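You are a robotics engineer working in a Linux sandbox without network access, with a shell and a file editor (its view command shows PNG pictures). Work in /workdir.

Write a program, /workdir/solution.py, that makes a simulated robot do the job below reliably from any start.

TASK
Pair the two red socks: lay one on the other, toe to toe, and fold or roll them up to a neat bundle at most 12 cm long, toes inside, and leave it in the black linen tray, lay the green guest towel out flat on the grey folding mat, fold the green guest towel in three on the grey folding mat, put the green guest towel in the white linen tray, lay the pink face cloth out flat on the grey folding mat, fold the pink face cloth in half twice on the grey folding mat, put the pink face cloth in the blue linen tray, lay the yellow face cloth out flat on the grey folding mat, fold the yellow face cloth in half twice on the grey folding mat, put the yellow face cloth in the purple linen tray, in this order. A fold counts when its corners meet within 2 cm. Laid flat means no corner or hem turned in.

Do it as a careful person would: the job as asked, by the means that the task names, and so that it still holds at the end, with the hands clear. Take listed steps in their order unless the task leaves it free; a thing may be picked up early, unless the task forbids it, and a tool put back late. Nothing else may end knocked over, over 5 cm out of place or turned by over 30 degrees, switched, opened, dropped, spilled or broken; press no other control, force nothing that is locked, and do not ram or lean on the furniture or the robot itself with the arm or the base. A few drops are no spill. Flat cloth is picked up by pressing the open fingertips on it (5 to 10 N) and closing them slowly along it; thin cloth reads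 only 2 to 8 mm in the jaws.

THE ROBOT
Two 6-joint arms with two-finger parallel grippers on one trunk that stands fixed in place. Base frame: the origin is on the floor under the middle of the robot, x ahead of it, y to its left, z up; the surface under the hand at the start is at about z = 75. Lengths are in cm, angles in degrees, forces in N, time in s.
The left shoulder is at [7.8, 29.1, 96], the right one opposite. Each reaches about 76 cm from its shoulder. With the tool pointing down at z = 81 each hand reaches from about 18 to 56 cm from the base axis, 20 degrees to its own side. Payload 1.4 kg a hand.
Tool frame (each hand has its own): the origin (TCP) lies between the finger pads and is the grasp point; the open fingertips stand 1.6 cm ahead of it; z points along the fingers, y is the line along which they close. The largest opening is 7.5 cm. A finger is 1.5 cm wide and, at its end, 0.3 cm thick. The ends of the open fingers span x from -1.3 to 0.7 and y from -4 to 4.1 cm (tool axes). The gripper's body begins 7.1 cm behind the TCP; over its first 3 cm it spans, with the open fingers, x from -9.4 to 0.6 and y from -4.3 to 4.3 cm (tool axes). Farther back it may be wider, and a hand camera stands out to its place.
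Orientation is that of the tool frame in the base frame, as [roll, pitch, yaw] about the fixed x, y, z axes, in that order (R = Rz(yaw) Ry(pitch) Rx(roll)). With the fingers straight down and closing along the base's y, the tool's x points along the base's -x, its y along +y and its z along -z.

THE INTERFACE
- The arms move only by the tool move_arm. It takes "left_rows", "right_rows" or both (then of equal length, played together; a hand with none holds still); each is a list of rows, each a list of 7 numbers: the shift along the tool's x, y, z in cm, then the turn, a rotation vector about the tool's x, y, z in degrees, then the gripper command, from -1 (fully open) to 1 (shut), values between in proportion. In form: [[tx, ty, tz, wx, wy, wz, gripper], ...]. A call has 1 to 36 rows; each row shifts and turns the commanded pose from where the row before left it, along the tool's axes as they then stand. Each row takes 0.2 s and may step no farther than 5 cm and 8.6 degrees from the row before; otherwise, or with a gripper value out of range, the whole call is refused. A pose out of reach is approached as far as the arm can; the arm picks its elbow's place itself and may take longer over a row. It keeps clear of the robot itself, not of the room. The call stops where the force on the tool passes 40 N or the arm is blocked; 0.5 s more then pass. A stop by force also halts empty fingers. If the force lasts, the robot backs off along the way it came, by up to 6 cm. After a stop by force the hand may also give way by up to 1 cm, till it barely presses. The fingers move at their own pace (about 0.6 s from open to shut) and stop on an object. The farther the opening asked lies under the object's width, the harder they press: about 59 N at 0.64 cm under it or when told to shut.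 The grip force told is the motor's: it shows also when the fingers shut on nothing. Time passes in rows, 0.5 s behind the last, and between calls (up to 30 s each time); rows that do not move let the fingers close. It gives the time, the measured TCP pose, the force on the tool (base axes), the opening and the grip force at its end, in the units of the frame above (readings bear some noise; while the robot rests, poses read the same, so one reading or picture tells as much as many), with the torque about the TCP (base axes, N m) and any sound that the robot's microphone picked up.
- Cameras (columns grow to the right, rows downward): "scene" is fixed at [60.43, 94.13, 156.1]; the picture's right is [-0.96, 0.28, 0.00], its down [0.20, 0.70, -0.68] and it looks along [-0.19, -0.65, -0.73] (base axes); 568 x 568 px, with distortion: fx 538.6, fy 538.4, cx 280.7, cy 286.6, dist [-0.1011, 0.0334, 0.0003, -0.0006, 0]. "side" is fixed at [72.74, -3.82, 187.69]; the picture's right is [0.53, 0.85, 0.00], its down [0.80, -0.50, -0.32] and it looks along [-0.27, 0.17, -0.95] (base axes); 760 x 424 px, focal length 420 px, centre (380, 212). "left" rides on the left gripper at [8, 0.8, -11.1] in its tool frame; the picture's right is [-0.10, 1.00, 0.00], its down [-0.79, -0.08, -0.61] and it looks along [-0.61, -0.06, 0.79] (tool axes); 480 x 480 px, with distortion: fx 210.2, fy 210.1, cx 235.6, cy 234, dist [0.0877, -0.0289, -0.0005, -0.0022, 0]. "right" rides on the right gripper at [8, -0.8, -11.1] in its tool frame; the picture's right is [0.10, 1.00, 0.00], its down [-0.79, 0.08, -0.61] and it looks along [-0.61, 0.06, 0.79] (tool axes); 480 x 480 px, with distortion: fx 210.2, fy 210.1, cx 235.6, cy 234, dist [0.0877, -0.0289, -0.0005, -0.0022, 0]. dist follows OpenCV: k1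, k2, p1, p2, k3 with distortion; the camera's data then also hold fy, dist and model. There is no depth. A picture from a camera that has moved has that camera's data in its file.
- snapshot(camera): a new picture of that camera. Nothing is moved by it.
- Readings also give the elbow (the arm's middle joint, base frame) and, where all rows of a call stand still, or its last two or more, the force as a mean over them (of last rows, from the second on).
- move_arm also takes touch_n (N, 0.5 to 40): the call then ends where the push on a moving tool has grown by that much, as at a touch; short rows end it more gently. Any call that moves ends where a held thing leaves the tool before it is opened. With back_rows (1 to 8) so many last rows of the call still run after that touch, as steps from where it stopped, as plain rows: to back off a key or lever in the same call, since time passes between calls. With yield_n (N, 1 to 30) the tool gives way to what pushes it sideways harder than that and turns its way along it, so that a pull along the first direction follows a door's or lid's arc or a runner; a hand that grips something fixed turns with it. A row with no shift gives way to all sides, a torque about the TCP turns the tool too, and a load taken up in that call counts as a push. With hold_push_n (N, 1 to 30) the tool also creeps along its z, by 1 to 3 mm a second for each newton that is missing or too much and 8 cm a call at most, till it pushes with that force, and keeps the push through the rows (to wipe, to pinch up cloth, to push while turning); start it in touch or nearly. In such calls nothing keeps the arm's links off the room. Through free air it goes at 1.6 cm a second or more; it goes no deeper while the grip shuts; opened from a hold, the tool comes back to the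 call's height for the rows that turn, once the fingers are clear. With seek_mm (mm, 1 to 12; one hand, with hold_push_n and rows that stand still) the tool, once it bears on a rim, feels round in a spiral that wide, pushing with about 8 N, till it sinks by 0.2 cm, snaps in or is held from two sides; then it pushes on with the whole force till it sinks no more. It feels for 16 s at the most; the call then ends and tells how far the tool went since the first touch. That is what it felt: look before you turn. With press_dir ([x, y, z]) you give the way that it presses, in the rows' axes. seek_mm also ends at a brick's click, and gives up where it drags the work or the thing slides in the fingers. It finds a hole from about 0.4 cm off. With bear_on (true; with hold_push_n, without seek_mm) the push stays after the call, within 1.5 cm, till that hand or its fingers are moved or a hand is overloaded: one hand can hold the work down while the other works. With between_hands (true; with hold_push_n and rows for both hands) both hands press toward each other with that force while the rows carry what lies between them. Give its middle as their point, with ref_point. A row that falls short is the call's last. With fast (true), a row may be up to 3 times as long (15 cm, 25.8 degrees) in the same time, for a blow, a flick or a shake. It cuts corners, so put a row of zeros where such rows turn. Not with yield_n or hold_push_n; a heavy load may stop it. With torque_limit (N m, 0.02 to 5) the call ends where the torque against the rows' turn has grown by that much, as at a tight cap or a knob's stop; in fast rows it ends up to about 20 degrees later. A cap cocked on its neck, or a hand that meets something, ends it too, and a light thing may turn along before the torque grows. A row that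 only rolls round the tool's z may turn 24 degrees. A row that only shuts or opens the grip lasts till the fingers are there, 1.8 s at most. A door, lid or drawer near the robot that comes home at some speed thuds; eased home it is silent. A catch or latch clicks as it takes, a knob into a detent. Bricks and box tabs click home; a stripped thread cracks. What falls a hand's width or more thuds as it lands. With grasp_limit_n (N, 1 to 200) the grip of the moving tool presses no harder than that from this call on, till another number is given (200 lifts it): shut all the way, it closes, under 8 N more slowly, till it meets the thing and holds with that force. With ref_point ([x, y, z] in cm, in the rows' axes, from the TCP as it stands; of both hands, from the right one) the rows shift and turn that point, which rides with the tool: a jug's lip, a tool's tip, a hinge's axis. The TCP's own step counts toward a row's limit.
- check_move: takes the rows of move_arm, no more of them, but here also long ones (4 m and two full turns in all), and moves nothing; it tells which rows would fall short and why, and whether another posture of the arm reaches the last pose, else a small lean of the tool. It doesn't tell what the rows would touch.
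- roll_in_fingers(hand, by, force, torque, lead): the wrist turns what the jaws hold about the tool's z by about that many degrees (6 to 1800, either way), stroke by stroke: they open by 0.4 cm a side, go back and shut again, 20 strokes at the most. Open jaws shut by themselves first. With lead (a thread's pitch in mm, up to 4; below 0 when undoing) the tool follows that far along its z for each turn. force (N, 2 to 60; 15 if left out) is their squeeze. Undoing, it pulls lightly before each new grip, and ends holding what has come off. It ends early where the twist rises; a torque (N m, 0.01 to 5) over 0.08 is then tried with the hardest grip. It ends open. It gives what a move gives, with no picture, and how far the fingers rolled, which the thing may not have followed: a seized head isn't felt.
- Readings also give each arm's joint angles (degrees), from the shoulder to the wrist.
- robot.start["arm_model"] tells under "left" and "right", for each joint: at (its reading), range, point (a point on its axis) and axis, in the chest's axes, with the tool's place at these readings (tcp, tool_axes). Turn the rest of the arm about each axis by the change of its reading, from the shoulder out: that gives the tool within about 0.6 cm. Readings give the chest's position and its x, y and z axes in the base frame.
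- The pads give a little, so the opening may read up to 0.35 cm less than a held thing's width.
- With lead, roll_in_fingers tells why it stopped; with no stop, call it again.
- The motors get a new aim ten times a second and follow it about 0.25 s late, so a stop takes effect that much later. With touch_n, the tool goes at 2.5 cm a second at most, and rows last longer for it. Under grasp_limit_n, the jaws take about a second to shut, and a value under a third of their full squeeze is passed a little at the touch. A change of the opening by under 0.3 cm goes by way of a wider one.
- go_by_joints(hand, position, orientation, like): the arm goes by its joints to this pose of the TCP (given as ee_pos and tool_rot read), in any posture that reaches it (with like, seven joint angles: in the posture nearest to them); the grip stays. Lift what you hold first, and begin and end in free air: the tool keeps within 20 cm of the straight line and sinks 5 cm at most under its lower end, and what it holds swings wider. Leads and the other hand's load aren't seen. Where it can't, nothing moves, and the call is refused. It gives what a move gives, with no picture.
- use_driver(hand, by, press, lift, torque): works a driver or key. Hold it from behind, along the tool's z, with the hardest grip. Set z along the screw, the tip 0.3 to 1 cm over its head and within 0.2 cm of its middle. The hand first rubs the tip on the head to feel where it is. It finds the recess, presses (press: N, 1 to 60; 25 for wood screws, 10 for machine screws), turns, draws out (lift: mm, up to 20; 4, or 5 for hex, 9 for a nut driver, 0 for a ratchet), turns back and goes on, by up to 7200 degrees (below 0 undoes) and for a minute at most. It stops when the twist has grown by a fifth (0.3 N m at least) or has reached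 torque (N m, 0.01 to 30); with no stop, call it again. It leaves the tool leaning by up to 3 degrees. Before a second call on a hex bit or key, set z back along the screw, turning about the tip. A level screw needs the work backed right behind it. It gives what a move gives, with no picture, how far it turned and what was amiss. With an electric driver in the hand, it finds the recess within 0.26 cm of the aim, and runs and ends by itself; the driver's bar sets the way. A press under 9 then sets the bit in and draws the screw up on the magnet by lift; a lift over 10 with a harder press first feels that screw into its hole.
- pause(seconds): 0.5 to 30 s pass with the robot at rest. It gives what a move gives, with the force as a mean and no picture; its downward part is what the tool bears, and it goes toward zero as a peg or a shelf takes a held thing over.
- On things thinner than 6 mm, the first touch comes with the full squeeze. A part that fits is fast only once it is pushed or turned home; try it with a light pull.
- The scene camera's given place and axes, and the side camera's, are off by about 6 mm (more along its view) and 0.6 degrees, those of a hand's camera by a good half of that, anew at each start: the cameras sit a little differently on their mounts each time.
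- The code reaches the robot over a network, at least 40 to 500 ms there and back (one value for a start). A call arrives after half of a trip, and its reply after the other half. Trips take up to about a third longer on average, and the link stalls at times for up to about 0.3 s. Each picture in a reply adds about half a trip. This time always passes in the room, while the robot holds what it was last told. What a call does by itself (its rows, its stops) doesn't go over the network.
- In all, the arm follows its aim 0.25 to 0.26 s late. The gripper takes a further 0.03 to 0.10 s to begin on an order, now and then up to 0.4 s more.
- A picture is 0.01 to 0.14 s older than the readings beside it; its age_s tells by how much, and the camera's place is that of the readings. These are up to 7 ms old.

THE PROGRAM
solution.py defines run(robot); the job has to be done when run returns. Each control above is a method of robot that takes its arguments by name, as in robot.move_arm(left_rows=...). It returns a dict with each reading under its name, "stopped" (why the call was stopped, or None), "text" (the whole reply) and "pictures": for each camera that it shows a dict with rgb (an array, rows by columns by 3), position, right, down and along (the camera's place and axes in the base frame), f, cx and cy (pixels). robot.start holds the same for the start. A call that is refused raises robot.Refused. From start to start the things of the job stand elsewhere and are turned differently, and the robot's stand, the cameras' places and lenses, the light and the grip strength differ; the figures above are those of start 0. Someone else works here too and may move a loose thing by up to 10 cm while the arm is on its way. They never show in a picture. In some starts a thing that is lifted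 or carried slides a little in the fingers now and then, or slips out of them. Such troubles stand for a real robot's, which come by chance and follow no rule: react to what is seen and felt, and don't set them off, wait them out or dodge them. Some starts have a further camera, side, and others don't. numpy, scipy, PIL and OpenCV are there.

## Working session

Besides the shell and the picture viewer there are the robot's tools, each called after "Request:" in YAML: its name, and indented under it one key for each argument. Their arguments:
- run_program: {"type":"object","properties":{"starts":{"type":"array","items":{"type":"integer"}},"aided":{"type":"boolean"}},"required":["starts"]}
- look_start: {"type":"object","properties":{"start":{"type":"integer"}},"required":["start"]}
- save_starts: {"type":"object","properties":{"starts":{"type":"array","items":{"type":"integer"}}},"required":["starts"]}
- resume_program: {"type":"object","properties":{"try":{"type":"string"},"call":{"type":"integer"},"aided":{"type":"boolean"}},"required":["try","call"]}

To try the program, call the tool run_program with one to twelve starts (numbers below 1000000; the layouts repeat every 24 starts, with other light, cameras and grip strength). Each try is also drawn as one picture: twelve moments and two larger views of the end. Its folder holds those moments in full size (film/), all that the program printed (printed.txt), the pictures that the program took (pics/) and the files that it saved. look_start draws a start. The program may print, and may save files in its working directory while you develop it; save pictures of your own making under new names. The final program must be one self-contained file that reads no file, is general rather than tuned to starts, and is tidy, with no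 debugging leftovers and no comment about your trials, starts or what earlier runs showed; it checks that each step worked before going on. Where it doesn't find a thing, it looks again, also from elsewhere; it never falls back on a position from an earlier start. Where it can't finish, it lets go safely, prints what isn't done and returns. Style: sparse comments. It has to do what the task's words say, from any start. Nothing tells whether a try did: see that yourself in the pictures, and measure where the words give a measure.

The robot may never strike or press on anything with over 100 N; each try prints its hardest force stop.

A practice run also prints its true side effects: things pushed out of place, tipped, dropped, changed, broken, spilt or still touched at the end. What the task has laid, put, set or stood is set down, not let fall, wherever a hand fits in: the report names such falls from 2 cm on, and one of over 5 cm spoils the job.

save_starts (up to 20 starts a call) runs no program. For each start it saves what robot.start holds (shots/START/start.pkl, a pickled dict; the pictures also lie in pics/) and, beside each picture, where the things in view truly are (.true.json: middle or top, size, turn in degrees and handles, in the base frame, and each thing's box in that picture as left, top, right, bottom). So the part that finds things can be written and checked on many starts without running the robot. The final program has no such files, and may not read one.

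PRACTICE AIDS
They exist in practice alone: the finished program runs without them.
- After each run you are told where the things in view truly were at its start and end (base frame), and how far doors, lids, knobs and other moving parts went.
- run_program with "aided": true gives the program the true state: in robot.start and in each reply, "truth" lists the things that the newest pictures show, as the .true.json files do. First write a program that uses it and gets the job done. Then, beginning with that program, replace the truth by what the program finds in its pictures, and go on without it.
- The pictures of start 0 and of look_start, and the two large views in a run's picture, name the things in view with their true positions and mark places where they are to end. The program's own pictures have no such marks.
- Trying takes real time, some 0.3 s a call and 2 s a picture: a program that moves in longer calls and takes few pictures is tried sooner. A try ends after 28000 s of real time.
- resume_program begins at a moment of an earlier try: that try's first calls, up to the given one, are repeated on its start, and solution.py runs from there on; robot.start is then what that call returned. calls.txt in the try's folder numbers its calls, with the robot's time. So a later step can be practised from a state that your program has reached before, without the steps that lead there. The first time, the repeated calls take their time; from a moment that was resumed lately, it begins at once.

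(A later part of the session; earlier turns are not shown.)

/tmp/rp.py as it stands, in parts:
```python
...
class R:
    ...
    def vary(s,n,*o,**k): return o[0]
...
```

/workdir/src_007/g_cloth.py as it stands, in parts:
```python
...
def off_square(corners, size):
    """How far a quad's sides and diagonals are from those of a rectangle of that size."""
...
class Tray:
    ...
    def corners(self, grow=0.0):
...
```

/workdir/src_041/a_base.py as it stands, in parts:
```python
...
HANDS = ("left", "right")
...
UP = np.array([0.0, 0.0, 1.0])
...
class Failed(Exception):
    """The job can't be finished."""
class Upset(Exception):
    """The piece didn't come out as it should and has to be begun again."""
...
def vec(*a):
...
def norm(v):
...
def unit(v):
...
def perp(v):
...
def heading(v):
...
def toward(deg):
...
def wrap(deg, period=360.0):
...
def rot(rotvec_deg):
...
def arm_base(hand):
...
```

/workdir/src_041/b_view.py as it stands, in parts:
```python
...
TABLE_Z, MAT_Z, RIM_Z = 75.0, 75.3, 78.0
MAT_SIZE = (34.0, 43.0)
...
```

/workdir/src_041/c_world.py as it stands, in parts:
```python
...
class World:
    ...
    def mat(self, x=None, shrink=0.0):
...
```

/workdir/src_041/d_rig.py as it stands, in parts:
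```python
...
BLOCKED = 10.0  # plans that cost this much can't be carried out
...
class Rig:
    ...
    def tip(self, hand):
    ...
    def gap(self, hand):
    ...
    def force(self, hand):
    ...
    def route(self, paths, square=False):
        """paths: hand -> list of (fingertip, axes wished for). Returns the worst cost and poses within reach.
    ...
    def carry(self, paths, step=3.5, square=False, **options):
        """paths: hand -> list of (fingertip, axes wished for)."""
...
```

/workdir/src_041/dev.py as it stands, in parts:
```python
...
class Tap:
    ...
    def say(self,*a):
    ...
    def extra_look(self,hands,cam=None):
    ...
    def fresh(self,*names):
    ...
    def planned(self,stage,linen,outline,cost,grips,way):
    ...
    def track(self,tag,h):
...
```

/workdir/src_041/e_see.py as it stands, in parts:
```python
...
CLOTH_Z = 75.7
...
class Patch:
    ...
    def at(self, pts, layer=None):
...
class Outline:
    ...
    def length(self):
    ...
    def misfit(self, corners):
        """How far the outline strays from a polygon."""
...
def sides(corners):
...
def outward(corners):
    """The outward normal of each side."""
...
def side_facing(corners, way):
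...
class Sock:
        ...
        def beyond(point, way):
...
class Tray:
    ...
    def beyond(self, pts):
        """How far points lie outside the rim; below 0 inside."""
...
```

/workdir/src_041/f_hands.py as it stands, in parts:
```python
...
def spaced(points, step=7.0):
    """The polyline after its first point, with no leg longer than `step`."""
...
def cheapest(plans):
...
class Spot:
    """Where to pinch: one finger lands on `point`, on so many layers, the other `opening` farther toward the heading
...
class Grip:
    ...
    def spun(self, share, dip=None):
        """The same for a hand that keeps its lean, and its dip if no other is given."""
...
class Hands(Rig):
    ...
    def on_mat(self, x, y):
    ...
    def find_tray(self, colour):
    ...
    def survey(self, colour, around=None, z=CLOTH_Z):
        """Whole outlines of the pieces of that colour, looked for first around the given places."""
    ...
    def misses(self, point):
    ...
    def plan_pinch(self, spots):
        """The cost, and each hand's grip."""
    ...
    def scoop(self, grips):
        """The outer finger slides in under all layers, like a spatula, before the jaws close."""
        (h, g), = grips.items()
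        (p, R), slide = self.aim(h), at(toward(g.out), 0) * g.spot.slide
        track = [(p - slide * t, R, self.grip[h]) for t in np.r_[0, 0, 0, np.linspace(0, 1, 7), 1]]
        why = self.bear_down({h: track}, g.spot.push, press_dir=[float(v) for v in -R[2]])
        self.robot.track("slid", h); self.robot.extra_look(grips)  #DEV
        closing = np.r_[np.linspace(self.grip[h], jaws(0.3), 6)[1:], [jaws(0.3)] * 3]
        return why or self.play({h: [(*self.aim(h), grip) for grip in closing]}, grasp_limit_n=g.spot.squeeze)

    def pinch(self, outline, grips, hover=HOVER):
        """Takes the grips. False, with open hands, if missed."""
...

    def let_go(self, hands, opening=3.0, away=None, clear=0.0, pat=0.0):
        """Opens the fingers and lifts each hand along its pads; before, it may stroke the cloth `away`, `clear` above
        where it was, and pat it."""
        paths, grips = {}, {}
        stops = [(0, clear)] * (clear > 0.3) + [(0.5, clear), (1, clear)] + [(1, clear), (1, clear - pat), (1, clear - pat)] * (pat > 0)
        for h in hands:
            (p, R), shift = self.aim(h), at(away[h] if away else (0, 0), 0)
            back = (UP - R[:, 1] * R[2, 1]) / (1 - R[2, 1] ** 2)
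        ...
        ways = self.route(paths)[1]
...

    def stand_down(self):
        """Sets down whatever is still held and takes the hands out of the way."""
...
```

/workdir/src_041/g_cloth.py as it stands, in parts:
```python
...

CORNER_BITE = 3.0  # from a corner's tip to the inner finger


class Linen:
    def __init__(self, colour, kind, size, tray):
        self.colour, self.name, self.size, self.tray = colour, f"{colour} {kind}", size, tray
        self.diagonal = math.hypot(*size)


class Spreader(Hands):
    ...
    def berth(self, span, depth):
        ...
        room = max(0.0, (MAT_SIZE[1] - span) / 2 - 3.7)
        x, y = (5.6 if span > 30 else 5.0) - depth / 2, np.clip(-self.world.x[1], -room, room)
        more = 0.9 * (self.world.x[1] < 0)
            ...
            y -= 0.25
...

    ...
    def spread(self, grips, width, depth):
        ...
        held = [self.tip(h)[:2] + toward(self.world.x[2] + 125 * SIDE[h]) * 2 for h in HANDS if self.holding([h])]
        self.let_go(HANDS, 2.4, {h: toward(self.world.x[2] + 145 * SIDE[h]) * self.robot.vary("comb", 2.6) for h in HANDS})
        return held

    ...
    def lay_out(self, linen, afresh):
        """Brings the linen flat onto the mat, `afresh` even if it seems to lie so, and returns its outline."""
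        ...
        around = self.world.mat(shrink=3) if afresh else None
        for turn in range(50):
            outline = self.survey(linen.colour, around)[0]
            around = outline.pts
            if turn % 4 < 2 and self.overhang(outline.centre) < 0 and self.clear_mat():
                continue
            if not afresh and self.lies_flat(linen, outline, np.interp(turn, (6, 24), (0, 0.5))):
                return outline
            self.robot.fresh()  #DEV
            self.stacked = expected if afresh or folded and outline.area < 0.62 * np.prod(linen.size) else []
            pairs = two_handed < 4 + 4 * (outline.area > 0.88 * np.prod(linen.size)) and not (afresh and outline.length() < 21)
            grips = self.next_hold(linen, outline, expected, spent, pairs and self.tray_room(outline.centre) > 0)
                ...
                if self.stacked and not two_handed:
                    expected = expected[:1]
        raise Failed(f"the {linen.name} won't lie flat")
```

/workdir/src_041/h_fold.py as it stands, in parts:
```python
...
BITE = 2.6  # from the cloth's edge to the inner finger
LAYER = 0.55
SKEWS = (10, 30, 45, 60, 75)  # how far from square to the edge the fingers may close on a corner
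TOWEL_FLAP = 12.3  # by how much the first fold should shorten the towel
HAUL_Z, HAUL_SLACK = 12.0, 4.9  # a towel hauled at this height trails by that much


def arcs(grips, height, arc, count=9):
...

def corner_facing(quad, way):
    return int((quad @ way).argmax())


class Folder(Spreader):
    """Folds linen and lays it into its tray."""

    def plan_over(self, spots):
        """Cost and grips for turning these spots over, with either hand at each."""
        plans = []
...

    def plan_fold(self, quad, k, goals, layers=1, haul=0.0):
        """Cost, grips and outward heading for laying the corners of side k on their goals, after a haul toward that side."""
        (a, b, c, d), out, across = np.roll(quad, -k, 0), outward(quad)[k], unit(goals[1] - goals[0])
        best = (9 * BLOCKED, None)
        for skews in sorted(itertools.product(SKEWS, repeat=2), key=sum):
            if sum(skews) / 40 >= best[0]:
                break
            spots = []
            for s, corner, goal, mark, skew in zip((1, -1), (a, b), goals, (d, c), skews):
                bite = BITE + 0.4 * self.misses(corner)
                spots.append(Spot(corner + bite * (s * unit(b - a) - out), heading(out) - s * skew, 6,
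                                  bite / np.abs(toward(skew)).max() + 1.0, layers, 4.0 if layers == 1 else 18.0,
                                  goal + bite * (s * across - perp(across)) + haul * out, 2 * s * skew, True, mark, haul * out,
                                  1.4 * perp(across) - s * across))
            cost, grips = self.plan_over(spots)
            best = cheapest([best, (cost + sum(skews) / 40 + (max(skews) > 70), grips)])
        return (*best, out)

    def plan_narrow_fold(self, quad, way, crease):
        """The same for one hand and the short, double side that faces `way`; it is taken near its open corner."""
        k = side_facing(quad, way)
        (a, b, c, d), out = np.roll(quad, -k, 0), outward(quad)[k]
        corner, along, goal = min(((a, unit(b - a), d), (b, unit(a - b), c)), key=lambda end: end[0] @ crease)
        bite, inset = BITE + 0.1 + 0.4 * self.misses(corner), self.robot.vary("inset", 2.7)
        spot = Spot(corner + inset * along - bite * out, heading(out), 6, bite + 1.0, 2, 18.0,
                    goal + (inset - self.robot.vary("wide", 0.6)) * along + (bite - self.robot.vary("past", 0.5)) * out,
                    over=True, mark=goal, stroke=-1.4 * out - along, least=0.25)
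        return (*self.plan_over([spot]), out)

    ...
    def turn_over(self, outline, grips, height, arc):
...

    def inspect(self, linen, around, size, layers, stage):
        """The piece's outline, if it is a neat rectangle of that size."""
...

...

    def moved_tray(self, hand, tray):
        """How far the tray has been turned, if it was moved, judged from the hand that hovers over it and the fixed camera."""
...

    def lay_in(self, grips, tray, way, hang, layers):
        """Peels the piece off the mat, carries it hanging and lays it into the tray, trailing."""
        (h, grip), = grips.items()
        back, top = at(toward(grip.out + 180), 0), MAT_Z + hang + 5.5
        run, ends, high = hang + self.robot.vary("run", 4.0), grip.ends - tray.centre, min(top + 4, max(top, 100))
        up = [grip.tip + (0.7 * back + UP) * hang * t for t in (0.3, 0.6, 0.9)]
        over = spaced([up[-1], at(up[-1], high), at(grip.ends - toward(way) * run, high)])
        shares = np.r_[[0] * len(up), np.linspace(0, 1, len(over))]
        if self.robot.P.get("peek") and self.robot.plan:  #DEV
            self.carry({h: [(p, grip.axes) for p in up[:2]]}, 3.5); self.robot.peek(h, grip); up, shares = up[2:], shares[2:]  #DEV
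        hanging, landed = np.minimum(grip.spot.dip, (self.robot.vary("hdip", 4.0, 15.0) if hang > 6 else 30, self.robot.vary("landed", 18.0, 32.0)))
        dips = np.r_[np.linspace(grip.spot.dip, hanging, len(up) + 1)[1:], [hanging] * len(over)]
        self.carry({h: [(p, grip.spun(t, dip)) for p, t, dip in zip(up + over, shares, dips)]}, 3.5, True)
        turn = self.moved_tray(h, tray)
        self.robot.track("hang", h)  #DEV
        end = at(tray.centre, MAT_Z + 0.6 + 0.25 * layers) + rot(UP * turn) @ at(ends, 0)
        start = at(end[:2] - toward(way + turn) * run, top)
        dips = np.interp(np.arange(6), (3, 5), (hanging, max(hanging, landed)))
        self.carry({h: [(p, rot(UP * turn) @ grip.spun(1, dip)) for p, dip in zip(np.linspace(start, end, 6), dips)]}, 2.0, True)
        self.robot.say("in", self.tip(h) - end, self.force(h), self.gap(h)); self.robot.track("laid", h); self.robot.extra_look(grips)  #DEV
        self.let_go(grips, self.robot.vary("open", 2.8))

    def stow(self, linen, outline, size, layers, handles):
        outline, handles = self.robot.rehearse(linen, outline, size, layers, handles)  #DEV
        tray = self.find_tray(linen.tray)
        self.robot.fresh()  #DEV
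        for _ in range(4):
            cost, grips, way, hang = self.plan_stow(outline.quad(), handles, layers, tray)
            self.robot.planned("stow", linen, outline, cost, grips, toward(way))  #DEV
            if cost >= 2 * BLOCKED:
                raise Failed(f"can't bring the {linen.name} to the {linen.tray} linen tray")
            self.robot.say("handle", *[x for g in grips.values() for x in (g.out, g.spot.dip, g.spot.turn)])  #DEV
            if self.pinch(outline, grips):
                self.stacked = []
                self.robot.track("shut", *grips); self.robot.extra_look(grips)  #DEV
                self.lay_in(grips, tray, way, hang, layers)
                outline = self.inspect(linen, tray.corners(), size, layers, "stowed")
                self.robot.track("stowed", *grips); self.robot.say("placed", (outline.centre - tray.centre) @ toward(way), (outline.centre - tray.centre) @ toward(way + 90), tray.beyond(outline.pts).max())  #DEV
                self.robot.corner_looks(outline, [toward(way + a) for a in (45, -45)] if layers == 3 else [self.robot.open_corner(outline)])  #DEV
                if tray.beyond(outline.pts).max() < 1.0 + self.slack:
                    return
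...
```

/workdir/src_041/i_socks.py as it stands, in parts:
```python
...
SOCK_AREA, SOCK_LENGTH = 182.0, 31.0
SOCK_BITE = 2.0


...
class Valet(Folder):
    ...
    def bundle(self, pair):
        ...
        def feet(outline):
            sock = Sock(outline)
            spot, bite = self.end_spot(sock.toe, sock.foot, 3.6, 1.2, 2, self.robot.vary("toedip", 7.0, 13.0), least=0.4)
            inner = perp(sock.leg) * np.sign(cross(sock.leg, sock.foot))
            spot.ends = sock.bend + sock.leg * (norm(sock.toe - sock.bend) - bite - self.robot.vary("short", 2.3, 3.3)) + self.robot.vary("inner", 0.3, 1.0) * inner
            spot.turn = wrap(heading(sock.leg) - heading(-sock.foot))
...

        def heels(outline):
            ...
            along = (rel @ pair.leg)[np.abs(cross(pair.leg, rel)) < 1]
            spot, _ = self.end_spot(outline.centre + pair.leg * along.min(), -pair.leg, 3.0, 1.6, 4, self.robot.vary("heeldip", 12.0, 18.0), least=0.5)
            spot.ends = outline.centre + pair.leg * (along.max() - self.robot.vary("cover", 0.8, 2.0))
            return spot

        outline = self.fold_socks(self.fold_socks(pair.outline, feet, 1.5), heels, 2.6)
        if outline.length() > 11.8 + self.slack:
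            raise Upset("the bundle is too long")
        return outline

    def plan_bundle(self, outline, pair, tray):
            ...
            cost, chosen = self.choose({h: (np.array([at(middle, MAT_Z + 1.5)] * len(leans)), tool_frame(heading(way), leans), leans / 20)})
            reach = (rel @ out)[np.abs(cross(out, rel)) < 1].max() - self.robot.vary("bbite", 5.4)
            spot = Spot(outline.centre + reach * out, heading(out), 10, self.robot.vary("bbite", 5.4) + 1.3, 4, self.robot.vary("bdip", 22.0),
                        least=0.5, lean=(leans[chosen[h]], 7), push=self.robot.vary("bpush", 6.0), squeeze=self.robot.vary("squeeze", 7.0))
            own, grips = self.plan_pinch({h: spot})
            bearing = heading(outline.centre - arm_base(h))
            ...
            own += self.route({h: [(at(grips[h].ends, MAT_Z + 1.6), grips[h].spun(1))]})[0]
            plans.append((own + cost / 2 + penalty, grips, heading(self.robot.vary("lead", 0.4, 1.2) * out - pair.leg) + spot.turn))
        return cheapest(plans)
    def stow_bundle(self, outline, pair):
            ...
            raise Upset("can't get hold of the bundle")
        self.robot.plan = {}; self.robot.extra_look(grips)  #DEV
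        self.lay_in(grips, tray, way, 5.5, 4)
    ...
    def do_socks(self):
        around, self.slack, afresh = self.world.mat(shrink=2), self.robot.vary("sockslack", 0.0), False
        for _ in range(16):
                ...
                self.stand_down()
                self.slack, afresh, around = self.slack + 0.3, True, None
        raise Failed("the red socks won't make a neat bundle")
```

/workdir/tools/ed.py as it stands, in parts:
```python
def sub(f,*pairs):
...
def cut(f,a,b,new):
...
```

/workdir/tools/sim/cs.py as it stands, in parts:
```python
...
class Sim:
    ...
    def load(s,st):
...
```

```bash
cd /workdir; export OMP_NUM_THREADS=1; python3 /tmp/vd.py 2>&1 | grep -A1 -E "^(part|third|stowed)" | tr '|' '\n' | paste - - - - | cut -c1-200; cat > /tmp/tm.py <<'E'
import pickle,glob,sys,numpy as np
for p in sys.argv[1:]:
  for run in sorted(glob.glob('/workdir/runs/%s_start*'%p)):
    try: f=open(run+'/log.pkl','rb')
    except Exception: continue
    L=[]
    while True:
        try: L.append(pickle.load(f))
        except Exception: break
    t=np.diff([0]+[l[3] for l in L]); snap=np.array([l[0]=='snapshot' for l in L])
    rows=np.array([max([len(v) for k,v in l[1].items() if k.endswith('_rows')] or [0]) for l in L])
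    T=[l[2].get('time_s') for l in L if l[2].get('time_s')]
    print(run[-12:],'real %.0f sim %.0f snaps %d (%.0f s) moves %d (%.0f s) rows*0.2=%.0f'%(t.sum(),T[-1],snap.sum(),t[snap].sum(),(~snap).sum(),t[~snap].sum(),rows.sum()*0.2))
E
python3 /tmp/tm.py 040 041
```

```text
part err misfit sides diag	1.0 0.6 24.8 26.2 26.2 26.2 1.5 T 	 1.0 0.9 25.0 26.2 26.3 26.3 1.9 T 	 1.1 0.5 24.5 25.4 26.1 27.6 0.9 T 
 1.1 0.7 24.7 26.2 26.3 26.9 0.4 T 	 1.1 0.4 24.8 26.4 26.5 26.6 0.0 T 	 1.2 0.7 25.0 26.2 26.4 28.0 0.9 T 	 1.2 0.8 25.1 26.2 26.3 26.5 0.5 T 
 1.3 0.9 25.0 25.8 26.0 26.1 0.4 T 	 1.3 0.5 24.8 25.8 26.0 28.4 0.5 T 	 1.3 1.1 25.1 26.2 26.6 26.8 0.2 T 	 1.4 0.4 24.8 24.9 25.2 26.3 1.7 T 
 1.4 0.7 24.8 26.0 26.1 27.4 1.3 T 	 1.5 0.4 24.8 25.8 26.3 27.1 0.5 T 	 1.6 0.8 24.9 25.7 26.4 27.9 0.5 T 	 1.6 0.6 24.8 25.4 25.7 26.1 1.5 T 
 1.7 0.6 24.7 26.0 26.4 26.9 1.0 T 	 1.8 1.0 25.2 25.9 26.2 26.5 0.1 T 	 1.8 0.6 24.5 25.7 26.5 28.4 0.7 T 	 2.4 0.6 25.0 25.9 27.8 27.9 0.9 T 
 7.1 4.2 24.2 25.8 29.2 30.2 0.5 T 	 8.0 4.4 23.6 24.5 27.9 29.4 2.0 T 	 10.6 5.6 23.2 25.3 35.1 35.5 3.3 T 	 10.9 0.7 22.6 24.8 25.0 26.9 3.6 T 
 	third err misfit sides diag	1.6 0.6 12.9 13.3 25.7 26.6 0.1 T 	 1.6 0.5 13.0 13.3 26.5 26.6 0.4 T 
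 2.3 0.6 12.3 12.4 25.8 26.4 1.0 T 	 2.6 0.9 13.1 13.6 25.8 26.2 0.3 T 	 2.8 0.5 13.0 14.4 26.0 26.1 0.3 T 	 2.9 1.0 13.8 14.4 25.1 26.4 0.1 T 
 3.0 0.8 13.2 14.7 25.5 26.7 0.7 T 	 3.2 0.8 13.4 14.2 25.0 26.6 0.3 T 	 3.5 1.2 12.8 14.0 25.5 26.6 0.2 T 	 3.6 0.5 13.6 14.3 25.0 26.2 0.1 T 
 3.6 0.4 12.5 12.8 25.6 26.9 0.3 T 	 3.9 0.6 13.6 13.7 25.9 26.4 0.4 T 	 4.3 0.8 13.0 13.4 25.7 26.7 0.5 T 	 4.4 0.5 12.3 12.4 26.5 27.2 0.9 T 
 	stowed err misfit sides diag	1.0 0.5 11.7 11.9 12.7 12.8 0.7  	 1.4 0.8 11.8 12.5 12.8 12.8 0.2  
 1.6 0.8 11.8 12.2 12.7 13.7 0.2  	 1.8 0.9 12.2 12.3 13.4 13.7 0.8  	 2.0 0.7 11.5 11.6 12.9 12.9 0.1  	 2.1 0.7 12.2 12.8 13.0 13.5 0.1  
 2.1 0.5 11.9 12.0 12.7 13.3 0.7  	 2.2 0.7 11.6 12.2 12.6 12.8 0.5  	 2.3 0.8 11.9 12.0 12.4 13.4 0.0  	 2.4 0.8 12.1 13.3 13.7 13.8 0.0  
 2.4 0.6 11.7 12.0 12.6 13.4 0.1  	 2.6 0.7 11.9 12.4 13.0 14.2 0.3  	 3.0 1.1 12.1 12.8 13.3 13.4 0.2  	 3.1 0.7 12.1 12.4 13.4 13.6 0.6  
 3.1 1.1 12.2 12.8 13.2 13.2 0.3  	 3.1 0.9 12.5 13.0 13.1 13.2 0.3  	 3.1 1.0 12.1 12.2 13.5 14.6 0.3  	 3.1 1.4 12.6 12.7 13.5 14.3 0.2  
 3.1 0.7 12.2 12.2 13.2 13.4 0.5  	 3.3 0.9 12.5 12.9 13.5 14.4 0.7  	 3.3 0.9 12.0 12.3 13.2 13.2 0.3  	 3.7 1.4 12.9 13.0 13.0 13.4 0.7  
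 4.0 1.9 11.9 12.9 13.7 13.7 0.6  	 4.1 1.0 11.6 12.8 25.1 27.1 0.0 T 	 4.5 0.3 12.6 15.4 26.1 26.4 0.2 T 	 8.1 1.8 12.6 14.4 19.3 21.5 4.4 T 
 10.6 3.1 15.0 16.9 17.6 20.4 2.5 T 	 10.7 3.0 13.6 14.9 22.9 23.2 3.1 T 	 11.8 3.6 13.9 14.1 22.4 23.4 2.1 T 	 12.4 4.4 13.9 14.0 21.3 24.8 0.8 T 
 			
040_start144 real 3818 sim 846 snaps 146 (347 s) moves 228 (3471 s) rows*0.2=524
040_start145 real 3802 sim 860 snaps 137 (245 s) moves 245 (3557 s) rows*0.2=551
040_start146 real 3808 sim 949 snaps 157 (320 s) moves 274 (3488 s) rows*0.2=573
040_start148 real 3800 sim 927 snaps 153 (273 s) moves 267 (3527 s) rows*0.2=593
040_start149 real 3802 sim 961 snaps 128 (349 s) moves 228 (3452 s) rows*0.2=526
040_start151 real 3808 sim 901 snaps 129 (232 s) moves 247 (3576 s) rows*0.2=591
040_start156 real 3799 sim 917 snaps 160 (301 s) moves 265 (3497 s) rows*0.2=586
040_start157 real 3800 sim 961 snaps 146 (329 s) moves 258 (3471 s) rows*0.2=584
040_start161 real 3800 sim 944 snaps 134 (339 s) moves 234 (3461 s) rows*0.2=538
040_start163 real 3806 sim 946 snaps 173 (292 s) moves 284 (3514 s) rows*0.2=623
040_start165 real 3802 sim 1000 snaps 160 (269 s) moves 278 (3534 s) rows*0.2=653
040_start166 real 3804 sim 936 snaps 140 (245 s) moves 266 (3559 s) rows*0.2=615
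041_start168 real 3423 sim 826 snaps 123 (231 s) moves 223 (3191 s) rows*0.2=531
041_start169 real 3400 sim 791 snaps 101 (181 s) moves 215 (3219 s) rows*0.2=520
041_start170 real 3400 sim 735 snaps 113 (198 s) moves 198 (3203 s) rows*0.2=499
041_start171 real 3418 sim 759 snaps 89 (197 s) moves 205 (3221 s) rows*0.2=469
041_start172 real 3415 sim 742 snaps 110 (256 s) moves 184 (3159 s) rows*0.2=467
041_start173 real 3407 sim 656 snaps 118 (274 s) moves 178 (3133 s) rows*0.2=426
041_start174 real 3401 sim 773 snaps 117 (328 s) moves 188 (3072 s) rows*0.2=437
041_start175 real 3403 sim 783 snaps 103 (185 s) moves 208 (3219 s) rows*0.2=516
041_start176 real 3402 sim 764 snaps 139 (249 s) moves 233 (3153 s) rows*0.2=520
041_start177 real 3407 sim 795 snaps 124 (307 s) moves 205 (3100 s) rows*0.2=471
041_start180 real 3405 sim 735 snaps 98 (192 s) moves 201 (3213 s) rows*0.2=484
```

```bash
cd /workdir; export OMP_NUM_THREADS=1; cat > /tmp/e1.py <<'E'
exec(open('/workdir/tools/ed.py').read())
sub('f_hands.py',
'''    def let_go(self, hands, opening=3.0, away=None, clear=0.0, pat=0.0):
        """Opens the fingers and lifts each hand along its pads; before, it may stroke the cloth `away`, `clear` above
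        where it was, and pat it."""''',
'''    def let_go(self, hands, opening=3.0, away=None, clear=0.0):
        """Opens the fingers and lifts each hand along its pads; before, it may stroke the cloth `away`, `clear` above
        where it was."""''',
" + [(1, clear), (1, clear - pat), (1, clear - pat)] * (pat > 0)","",
"track = [(p - slide * t, R, self.grip[h]) for t in","track = [(p - slide * t + UP * min(t, 0.3), R, self.grip[h]) for t in",
)
sub('g_cloth.py',
'''class Linen:
    def __init__(self, colour, kind, size, tray):
        self.colour, self.name, self.size, self.tray = colour, f"{colour} {kind}", size, tray
        self.diagonal = math.hypot(*size)
''','''class Shape:
    """A piece from above at some stage, with the leeway for its outline and for its measures."""

    def __init__(self, size, layers, ragged, askew):
        self.size, self.layers, self.ragged, self.askew = size, layers, ragged, askew

    def excess(self, outline):
        quad = outline.quad()
        return max(outline.misfit(quad) - self.ragged, off_square(quad, self.size) - self.askew)


class Linen:
    """`shapes`: laid flat, folded once, folded twice, in its tray. Toward the time `due` it is judged less strictly."""

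    def __init__(self, colour, kind, shapes, tray, due):
        self.colour, self.name, self.shapes, self.tray, self.due = colour, f"{colour} {kind}", shapes, tray, due
        self.size, self.diagonal = shapes[0].size, math.hypot(*shapes[0].size)
''',
"CORNER_BITE = 3.0  # from a corner's tip to the inner finger\n","CORNER_BITE = 3.0  # from a corner's tip to the inner finger\nCOMB = 2.6  # how far a corner is stroked out as it is let go\nLAST_CALL = 1950.0  # after this time nothing is laid out any more\n",
"(5.6 if span > 30 else 5.0)","(6.8 if span > 30 else 5.0)",
'self.robot.vary("comb", 2.6)','COMB',
"        for turn in range(50):\n","        for turn in itertools.count():\n",
"                return outline\n            self.robot.fresh()  #DEV\n","                return outline\n            if self.now[\"time_s\"] > LAST_CALL:\n                raise Failed(f\"the {linen.name} won't lie flat or fold neatly\")\n",
'''                    expected = expected[:1]
        raise Failed(f"the {linen.name} won't lie flat")''','''                    expected = expected[:1]''',
"            if turn % 4 < 2 and self.overhang","            if turn % 4 < 2 and self.overhang",
)
cut('h_fold.py','def corner_facing','class Folder','')
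cut('h_fold.py','    def plan_fold(','    def plan_narrow_fold','''    def plan_fold(self, quad, k, goals, layers=1, haul=0.0):
        """Cost, grips and outward heading for laying the corners of side k on their goals, after a haul toward that side.
        The corner nearer the robot may be taken farther in."""
        (a, b, c, d), out, across = np.roll(quad, -k, 0), outward(quad)[k], unit(goals[1] - goals[0])
        options = [(sum(skews) / 40 + (max(skews) > 70) + inset, skews, inset * vec(a[0] < b[0], a[0] >= b[0]))
                   for skews in itertools.product(SKEWS, repeat=2) for inset in (0, 1.5, 3)]
        best = (9 * BLOCKED, None)
        for penalty, skews, insets in sorted(options, key=lambda o: o[0]):
            if penalty >= best[0]:
                break
            spots = []
            for s, corner, goal, mark, skew, inset in zip((1, -1), (a, b), goals, (d, c), skews, insets):
                bite = BITE + 0.4 * self.misses(corner)
                lag = 1.4 * (haul > 0 and skew > 20)
                spots.append(Spot(corner + (bite + inset) * s * unit(b - a) - bite * out, heading(out) - s * skew, 6,
                                  (vec(bite, bite + inset) / toward(skew)).min() + 1.0, layers, 4.0 if layers == 1 else 18.0,
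                                  ends=goal + (bite + inset) * s * across - bite * perp(across) + (haul - lag) * out,
                                  turn=2 * s * skew, over=True, mark=mark, haul=haul * out, stroke=1.4 * perp(across) - s * across))
            cost, grips = self.plan_over(spots)
            best = cheapest([best, (cost + penalty, grips)])
        return (*best, out)

''')
sub('h_fold.py',
'''        bite, inset = BITE + 0.1 + 0.4 * self.misses(corner), self.robot.vary("inset", 2.7)
        spot = Spot(corner + inset * along - bite * out, heading(out), 6, bite + 1.0, 2, 18.0,
                    goal + (inset - self.robot.vary("wide", 0.6)) * along + (bite - self.robot.vary("past", 0.5)) * out,
                    over=True, mark=goal, stroke=-1.4 * out - along, least=0.25)
''','''        bite, inset = BITE + 0.1 + 0.4 * self.misses(corner), (BITE + 0.1) * along
        spot = Spot(corner + inset - bite * out, heading(out), 6, bite + 1.0, 2, 18.0, ends=goal + inset + (bite - 0.5) * out,
                    over=True, mark=goal, stroke=-1.4 * out - along, least=0.25)
''',
'''        self.robot.extra_look(grips)  #DEV
        comb, layers = self.robot.vary("comb", 2.6, 4.0), next(iter(grips.values())).spot.layers
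        self.let_go(grips, 2.6, {h: comb * g.spot.stroke for h, g in grips.items()}, LAYER * (layers - 1) + 0.1, self.robot.vary("pat", 0.0, 1.1))
''','''        layers = next(iter(grips.values())).spot.layers
        self.let_go(grips, 2.6, {h: COMB * g.spot.stroke for h, g in grips.items()}, LAYER * (layers - 1) + 0.1)
''')
cut('h_fold.py','    def inspect(','    def moved_tray','''    def inspect(self, linen, around, stage):
        """The piece's outline, if it has the shape of that stage."""
        shape = linen.shapes[stage]
        outline = self.survey(linen.colour, around, CLOTH_Z + 0.25 * (shape.layers - 1))[0]
        self.flaw = shape.excess(outline)
        self.robot.noted(stage, linen, outline, self.flaw, shape)  #DEV
        if self.flaw > np.interp(self.now["time_s"] - linen.due, (-300, 0, 250), (0, 0.5, 1.5)):
            raise Upset(f"the {linen.name} lies askew")
        return outline

    def fold(self, linen, outline, plan, stage):
        """Makes the fold that `plan` finds for the piece's corners. Returns the outline and the way the crease faces."""
        for _ in range(4):
            cost, grips, crease = plan(outline.quad())
            self.robot.planned(stage, linen, outline, cost, grips, crease)  #DEV
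            if cost >= BLOCKED:
                break
            if self.turn_over(outline, grips, 0.75 + LAYER * stage, 0.55 + 0.05 * (len(grips) == 1)):
                middle = np.mean([g.ends for g in grips.values()], 0)
                hauled = outline.pts + next(iter(grips.values())).spot.haul
                return self.inspect(linen, hauled[(hauled - middle) @ crease < 11], stage), crease
            self.robot.again = True  #DEV
            outline = self.inspect(linen, outline.pts, stage - 1)
        raise Upset(f"can't get hold of the {linen.name}")

    def fold_in_four(self, linen, outline):
        """Returns the outline and its handles: the way a side faces, the cost of lifting by it, and whether it is closed."""
        side = toward(self.world.x[2] - 90)

        def first(quad):
            # set off toward the side that stays put, the top layer comes out even when it has gone round the second fold
            k = side_facing(quad, toward(self.world.x[2]))
            return self.plan_fold(quad, k, np.roll(quad, -k, 0)[:1:-1] + 1.4 * side + 0.8 * outward(quad)[k])

        def second(quad):
            plan = self.plan_narrow_fold(quad, -side, crease)
            return plan if plan[0] < BLOCKED else self.plan_narrow_fold(quad, side, crease)

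        outline, crease = self.fold(linen, outline, first, 1)
        outline, spine = self.fold(linen, outline, second, 2)
        return outline, ((spine, 0.0, True), (-spine, 5.0, False), (crease, 6.0, False))

    def fold_in_three(self, linen, outline):
        """Returns the same."""
        third, ahead = linen.size[0] / 3, toward(self.world.x[2])
        inward = toward(self.world.x[2] - math.copysign(90, self.world.x[1]))

        def haul(quad, flap):
            """How far to draw the towel in for both hands to reach its outer end, with the crease still on the mat."""
            ends = (quad - self.on_mat(0, 0)) @ inward
            return min(max(np.abs(quad[:, 1]).max() - 15.5, 4.0), MAT_SIZE[1] / 2 - 2 - (ends.max() - flap))

        def first(quad):
            k = side_facing(quad, inward)
            goals = np.roll(quad, -k, 0)[:1:-1] + outward(quad)[k] * (third + 2.2)
            return self.plan_fold(quad, k, goals, 1, haul(quad, third - 0.4))

        def second(quad):
            for layers, way in ((1, -crease), (2, crease)):
                k = side_facing(quad, way)
                a, b, c, d = np.roll(quad, -k, 0)
                # the longer the first flap, the farther out the second crease, so that it doesn't catch the flap's end
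                short = np.clip(3 * (linen.size[0] - vec(norm(a - d), norm(b - c)) - TOWEL_FLAP), 0, 1.1) * (layers == 1)
                goals = np.array([d, c]) + outward(quad)[k] * (0.4 + short[:, None])
                plan = self.plan_fold(quad, k, goals, layers, haul(quad, third) * (layers - 1))
                if plan[0] < BLOCKED:
                    break
            return plan

        outline, crease = self.fold(linen, outline, first, 1)
        outline, spine = self.fold(linen, outline, second, 2)
        return outline, ((-ahead, 0.0, False), (ahead, 2.0, False), (-spine, 12.0, False))

    def plan_stow(self, quad, handles, layers, tray):
        """Cost, grips, the heading along which to lay the piece into the tray, and how much of it hangs."""
        plans, k = [], sides(quad).argmax()
        lie = heading(quad[(k + 1) % 4] - quad[k] + quad[(k + 2) % 4] - quad[(k + 3) % 4])
        for (facing, penalty, closed), side in itertools.product(handles, range(0, 4, 1 + (tray.size[0] > tray.size[1]))):
            k = side_facing(quad, facing)
            edge, out = np.roll(quad, -k, 0)[:2].mean(0), outward(quad)[k]
            shortest, bite = wrap(tray.yaw + 90 * side - lie), 4.3 + 0.4 * self.misses(edge)
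            for h, turn in itertools.product(HANDS, (shortest, shortest - math.copysign(360, shortest))):
                point, way = edge - bite * out, heading(out) + turn
                ends = tray.centre + rot(UP * turn)[:2, :2] @ (point - quad.mean(0)) + 1.4 * toward(way)
                if abs(turn) > 230 or norm(ends - arm_base(h)) > 70 or any(plan[0] <= penalty for plan in plans):
                    continue
                if closed:
                    spot = Spot(point, heading(out), 8, 4.6, layers, 40.0, ends, turn, lean=(0, 20), push=3.5, slide=bite - 1.3)
                else:
                    spot = Spot(point, heading(out), 8, bite + 1.0, layers, 16.0, ends, turn, lean=(0, 15), least=0.25)
                cost, grips = self.plan_pinch({h: spot})
                R, hang = grips[h].spun(1, HANGING_DIP), ((point - quad) @ out).max()
                stops = (at(ends - toward(way) * hang, MAT_Z + hang + 2), at(ends, MAT_Z + 1.5))
                cost += sum(self.route({h: [(p, R)]}, True)[0] for p in stops)
                plans.append((cost + penalty + abs(turn) / 180, grips, way, hang))
        return cheapest(plans + [(9 * BLOCKED, None, 0.0, 0.0)])

''')
sub('h_fold.py',
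"HAUL_Z, HAUL_SLACK","HANGING_DIP, LANDING_DIP = 15.0, 25.0\nHAUL_Z, HAUL_SLACK" ) if False else None
s=open('/workdir/src/h_fold.py').read().replace("trails by that much\n","trails by that much\nHANGING_DIP, LANDING_DIP = 15.0, 25.0\n",1); open('/workdir/src/h_fold.py','w').write(s)
cut('h_fold.py','    def lay_in(',None,'''    def lay_in(self, grips, tray, way, hang, layers):
        """Peels the piece off the mat, carries it hanging and lays it into the tray, trailing."""
        (h, grip), = grips.items()
        back, top = at(toward(grip.out + 180), 0), MAT_Z + hang + 5.5
        run, ends, high = hang + 4.0, grip.ends - tray.centre, min(top + 4, max(top, 100))
        up = [grip.tip + (0.7 * back + UP) * hang * t for t in (0.3, 0.6, 0.9)]
        over = spaced([up[-1], at(up[-1], high), at(grip.ends - toward(way) * run, high)])
        shares = np.r_[[0] * len(up), np.linspace(0, 1, len(over))]
        hanging = HANGING_DIP if hang > 6 else grip.spot.dip
        dips = np.r_[np.linspace(grip.spot.dip, hanging, len(up) + 1)[1:], [hanging] * len(over)]
        self.carry({h: [(p, grip.spun(t, dip)) for p, t, dip in zip(up + over, shares, dips)]}, 3.5, True)
        turn = self.moved_tray(h, tray)
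        self.robot.track("hang", h)  #DEV
        end = at(tray.centre, MAT_Z + 0.6 + 0.25 * layers) + rot(UP * turn) @ at(ends, 0)
        start = at(end[:2] - toward(way + turn) * run, top)
        dips = np.interp(np.arange(6), (3, 5), (hanging, min(grip.spot.dip, LANDING_DIP)))
        self.carry({h: [(p, rot(UP * turn) @ grip.spun(1, dip)) for p, dip in zip(np.linspace(start, end, 6), dips)]}, 2.0, True)
        self.robot.say("in", self.tip(h) - end, self.force(h), self.gap(h)); self.robot.track("laid", h)  #DEV
        self.let_go(grips, 2.8)

    def stow(self, linen, outline, handles):
        tray, layers = self.find_tray(linen.tray), linen.shapes[2].layers
        for _ in range(4):
            cost, grips, way, hang = self.plan_stow(outline.quad(), handles, layers, tray)
            self.robot.planned("stow", linen, outline, cost, grips, toward(way))  #DEV
            if cost >= 2 * BLOCKED:
                raise Upset(f"can't bring the {linen.name} to the {linen.tray} linen tray")
            self.robot.say("handle", *[x for g in grips.values() for x in (g.out, g.spot.dip, g.spot.turn)])  #DEV
            if self.pinch(outline, grips):
                self.stacked = []
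                self.robot.track("shut", *grips)  #DEV
                self.lay_in(grips, tray, way, hang, layers)
                outline = self.inspect(linen, tray.corners(), 3)
                self.robot.track("stowed", *grips); self.robot.say("placed", (outline.centre - tray.centre) @ toward(way), (outline.centre - tray.centre) @ toward(way + 90), tray.beyond(outline.pts).max())  #DEV
                if tray.beyond(outline.pts).max() < 1.5:
                    return
                break
            self.robot.again = True  #DEV
            outline = self.inspect(linen, outline.pts, 2)
        raise Upset(f"the {linen.name} isn't in its tray")

    def do_linen(self, linen):
        """Lays out, folds and puts away a piece, from the beginning again if it comes out badly."""
        fold = self.fold_in_three if linen.size[0] > linen.size[1] else self.fold_in_four
        for attempt in itertools.count():
            try:
                self.stow(linen, *fold(linen, self.lay_out(linen, attempt > 0)))
                break
            except Upset as upset:
                self.robot.say("UPSET", upset)  #DEV
                self.stand_down()
        if self.flaw > 0:
            print(f"The {linen.name} is in its tray, but its corners don't meet as they should.")
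''')
sub('i_socks.py',
'self.robot.vary("toedip", 7.0, 13.0)','10.0',
'self.robot.vary("short", 2.3, 3.3)) + self.robot.vary("inner", 0.3, 1.0) * inner','2.8) + 0.65 * inner',
'self.robot.vary("heeldip", 12.0, 18.0)','15.0',
'self.robot.vary("cover", 0.8, 2.0)','1.4',
'''.max() - self.robot.vary("bbite", 5.4)
            spot = Spot(outline.centre + reach * out, heading(out), 10, self.robot.vary("bbite", 5.4) + 1.3, 4, self.robot.vary("bdip", 22.0),
                        least=0.5, lean=(leans[chosen[h]], 7), push=self.robot.vary("bpush", 6.0), squeeze=self.robot.vary("squeeze", 7.0))
''','''.max() - BUNDLE_BITE
            spot = Spot(outline.centre + reach * out, heading(out), 10, BUNDLE_BITE + 1.3, 4, 22.0,
                        least=0.5, lean=(leans[chosen[h]], 7), push=6.0, squeeze=7.0)
''',
'self.robot.vary("lead", 0.4, 1.2)','0.8',
'SOCK_BITE = 2.0\n','SOCK_BITE, BUNDLE_BITE = 2.0, 5.4\nBUNDLE_LENGTH = 12.0\n',
'self.robot.plan = {}; self.robot.extra_look(grips)  #DEV','self.robot.plan = {}  #DEV',
'around, self.slack, afresh = self.world.mat(shrink=2), self.robot.vary("sockslack", 0.0), False','around, afresh = self.world.mat(shrink=2), False',
'self.slack, afresh, around = self.slack + 0.3, True, None','afresh, around = True, None',
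'''        if outline.length() > 11.8 + self.slack:
            raise Upset("the bundle is too long")''','''        if outline.length() > BUNDLE_LENGTH:
            raise Upset("the bundle is too long")''',
'''            if outline.length() > 11.8 + self.slack:''','''            if outline.length() > BUNDLE_LENGTH:''',
)
cut('j_job.py','LINENS','def run','''TOWEL = (Shape((39.3, 25.2), 1, 1.2, 1.8), Shape((26.3, 25.5), 2, 1.2, 1.5),
         Shape((26.1, 13.2), 3, 1.25, 1.3), Shape((26.1, 13.4), 3, 1.6, 2.6))
FACE_CLOTH = (Shape((24.5, 24.5), 1, 1.2, 1.8), Shape((25.5, 12.2), 2, 1.55, 1.35),
              Shape((12.8, 12.8), 4, 1.15, 1.45), Shape((12.8, 12.8), 4, 1.3, 1.6))
LINENS = (Linen("green", "guest towel", TOWEL, "white", 750), Linen("pink", "face cloth", FACE_CLOTH, "blue", 1200),
          Linen("yellow", "face cloth", FACE_CLOTH, "purple", 1650))


''')
E
python3 /tmp/e1.py; grep -n "vary\|slack\b" src/[a-j]_*.py; grep -h "SOCKS" runs/040_*/say.txt | cut -c1-60 | paste - - - - - | cut -c1-250
```

```text
src/d_rig.py:93:        slack = np.minimum(q - LIMITS[:, 0], LIMITS[:, 1] - q).min(1)
src/d_rig.py:95:        return np.min([slack / 4, body_gap(hand, pts) - 1.2, height], 0), pts
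src/g_cloth.py:173:    def lies_flat(self, linen, outline, slack):
src/g_cloth.py:176:        return (outline.misfit(quad) < 0.98 + slack and off_square(quad, linen.size) < 1.5 + 2 * slack
[#4 7/16] SOCKS look 184.88 28.78 [19.5,18.8,17.0,16.9,18.6]	[#13 29/144] SOCKS look 193.72 28.66 [1.1,1.1,1.0,1.2,0.9]	[#23 48/375] SOCKS fold 122.04 17.53 [1.9,0.9,1.0,1.1,1.6]	[#32 65/598] SOCKS fold 82.32 10.69 [0.9,1.2,0.7,0.6,1.6]	[#47 95/1601]
[#4 7/12] SOCKS look 179.84 28.59 [17.1,17.4,18.4,18.5,17.5]	[#13 27/123] SOCKS look 198.44 28.84 [1.3,2.0,1.4,1.6,1.2]	[#22 45/477] SOCKS fold 108.6 17.42 [4.3,2.0,1.4,1.5,2.1]	[#31 60/686] SOCKS fold 69.24 9.97 [1.7,1.7,0.9,1.3,2.4]	[#46 91/1301] S
[#4 7/13] SOCKS look 184.24 28.67 [19.0,16.9,14.3,14.8,17.2]	[#13 30/127] SOCKS look 195.6 28.84 [1.6,1.6,0.8,1.2,0.9]	[#23 49/267] SOCKS fold 181.48 27.69 [1.5,1.5,0.8,1.1,0.6]	[#32 66/439] SOCKS fold 111.24 17.86 [6.0,1.2,0.6,1.2,1.7]	[#41 83/648] 
[#56 112/1210] SOCKS stowed 73.4 10.57 [5.1,1.3,0.4,1.2,2.1]	[#2 4/10] SOCKS look 183.64 28.75 [20.3,18.0,14.7,15.1,18.1]	[#11 25/145] SOCKS look 193.08 28.92 [1.7,1.4,0.9,1.4,0.7]	[#20 43/333] SOCKS fold 117.36 16.39 [5.7,1.0,0.5,1.6,1.8]	[#29 58/51
[#44 88/1113] SOCKS stowed 73.44 11.22 [4.4,1.5,0.3,1.2,3.8]	[#2 4/9] SOCKS look 183.96 28.73 [17.7,16.1,13.5,13.7,16.1]	[#11 34/150] SOCKS look 190.72 28.76 [1.4,1.1,1.1,1.4,0.8]	[#21 56/402] SOCKS fold 107.8 16.59 [2.9,1.4,0.9,1.3,1.7]	[#30 75/660]
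[#45 108/1346] SOCKS stowed 73.24 10.32 [2.8,1.8,0.8,0.8,2.0	[#4 8/13] SOCKS look 182.32 28.76 [18.9,17.0,14.4,14.6,17.2]	[#13 30/143] SOCKS look 207.48 28.53 [1.3,2.6,1.0,1.8,1.8]	[#22 48/447] SOCKS fold 108.44 16.54 [2.3,2.2,0.8,1.7,2.6]	[#31 64/65
[#46 92/1171] SOCKS stowed 88.92 10.33 [2.1,2.2,0.6,1.8,2.7]	[#2 4/10] SOCKS look 184.6 28.71 [15.7,16.0,16.3,16.3,16.0]	[#11 25/188] SOCKS look 197.12 28.82 [1.5,0.9,1.1,1.3,0.7]	[#20 43/397] SOCKS fold 110.12 17.68 [2.8,0.9,1.0,1.4,2.0]	[#29 59/623
[#44 89/1316] SOCKS stowed 80.88 12.41 [2.5,1.7,0.9,1.6,2.0]	[#2 4/11] SOCKS look 187.88 28.94 [17.1,17.3,17.3,17.3,17.1]	[#11 26/144] SOCKS look 208.68 29.36 [1.4,2.4,1.2,1.1,1.7]	[#20 44/338] SOCKS fold 109.8 17.22 [2.1,2.1,1.1,1.3,2.7]	[#30 62/555
[#45 95/1212] SOCKS stowed 74.48 10.75 [1.7,2.5,0.5,1.3,3.5]	[#4 7/12] SOCKS look 183.24 28.76 [18.6,17.3,14.8,14.9,17.3]	[#13 33/160] SOCKS look 193.4 28.61 [1.1,1.8,1.3,1.7,1.3]	[#15 36/164] SOCKS fold 185.72 27.86 [1.1,1.8,1.3,1.7,1.3]	[#17 38/169
[#19 40/174] SOCKS fold 185.12 27.88 [1.1,1.8,1.3,1.7,1.3]	[#25 50/191] SOCKS look 195.24 28.52 [1.1,1.8,1.3,1.7,1.3]	[#33 78/403] SOCKS look 182.48 20.8 [2.0,5.7,2.6,3.4,1.5]	[#41 99/607] SOCKS look 186.4 27.71 [1.2,1.9,1.1,1.3,1.2]	[#50 119/817] SO
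[#59 138/1074] SOCKS fold 65.44 8.83 [2.0,2.2,0.8,0.8,1.8]	[#74 175/1640] SOCKS stowed 66.6 8.92 [1.9,2.1,1.2,0.7,1.5]	[#2 4/7] SOCKS look 180.72 28.61 [15.7,15.4,14.7,14.7,15.3]	[#11 25/107] SOCKS look 201.32 28.82 [1.5,1.9,1.0,1.4,1.2]	[#20 42/291]
[#29 57/472] SOCKS fold 69.48 9.92 [2.3,1.5,0.8,0.9,2.5]	[#44 84/1041] SOCKS stowed 75.92 10.53 [2.9,1.4,0.9,1.6,2.4]	[#4 6/14] SOCKS look 180.52 28.6 [16.6,16.5,16.3,16.3,16.6]	[#13 28/129] SOCKS look 201.12 28.88 [1.4,2.4,1.0,1.4,1.6]	[#22 44/305] 
[#31 59/506] SOCKS fold 65.8 9.25 [3.6,1.8,0.8,1.1,2.9]	[#46 86/1032] SOCKS stowed 76.72 10.07 [3.9,1.9,0.5,1.0,2.9]	[#2 4/7] SOCKS look 181.16 28.64 [16.8,16.3,15.0,15.0,16.2]	[#11 25/115] SOCKS look 193.08 28.55 [1.5,1.8,0.9,1.9,1.1]	[#21 44/305] S
[#30 63/526] SOCKS fold 61.48 8.71 [4.4,1.9,0.4,1.8,3.0]	[#45 90/1069] SOCKS stowed 81.6 11.48 [4.3,1.9,0.2,1.6,3.1]			
```

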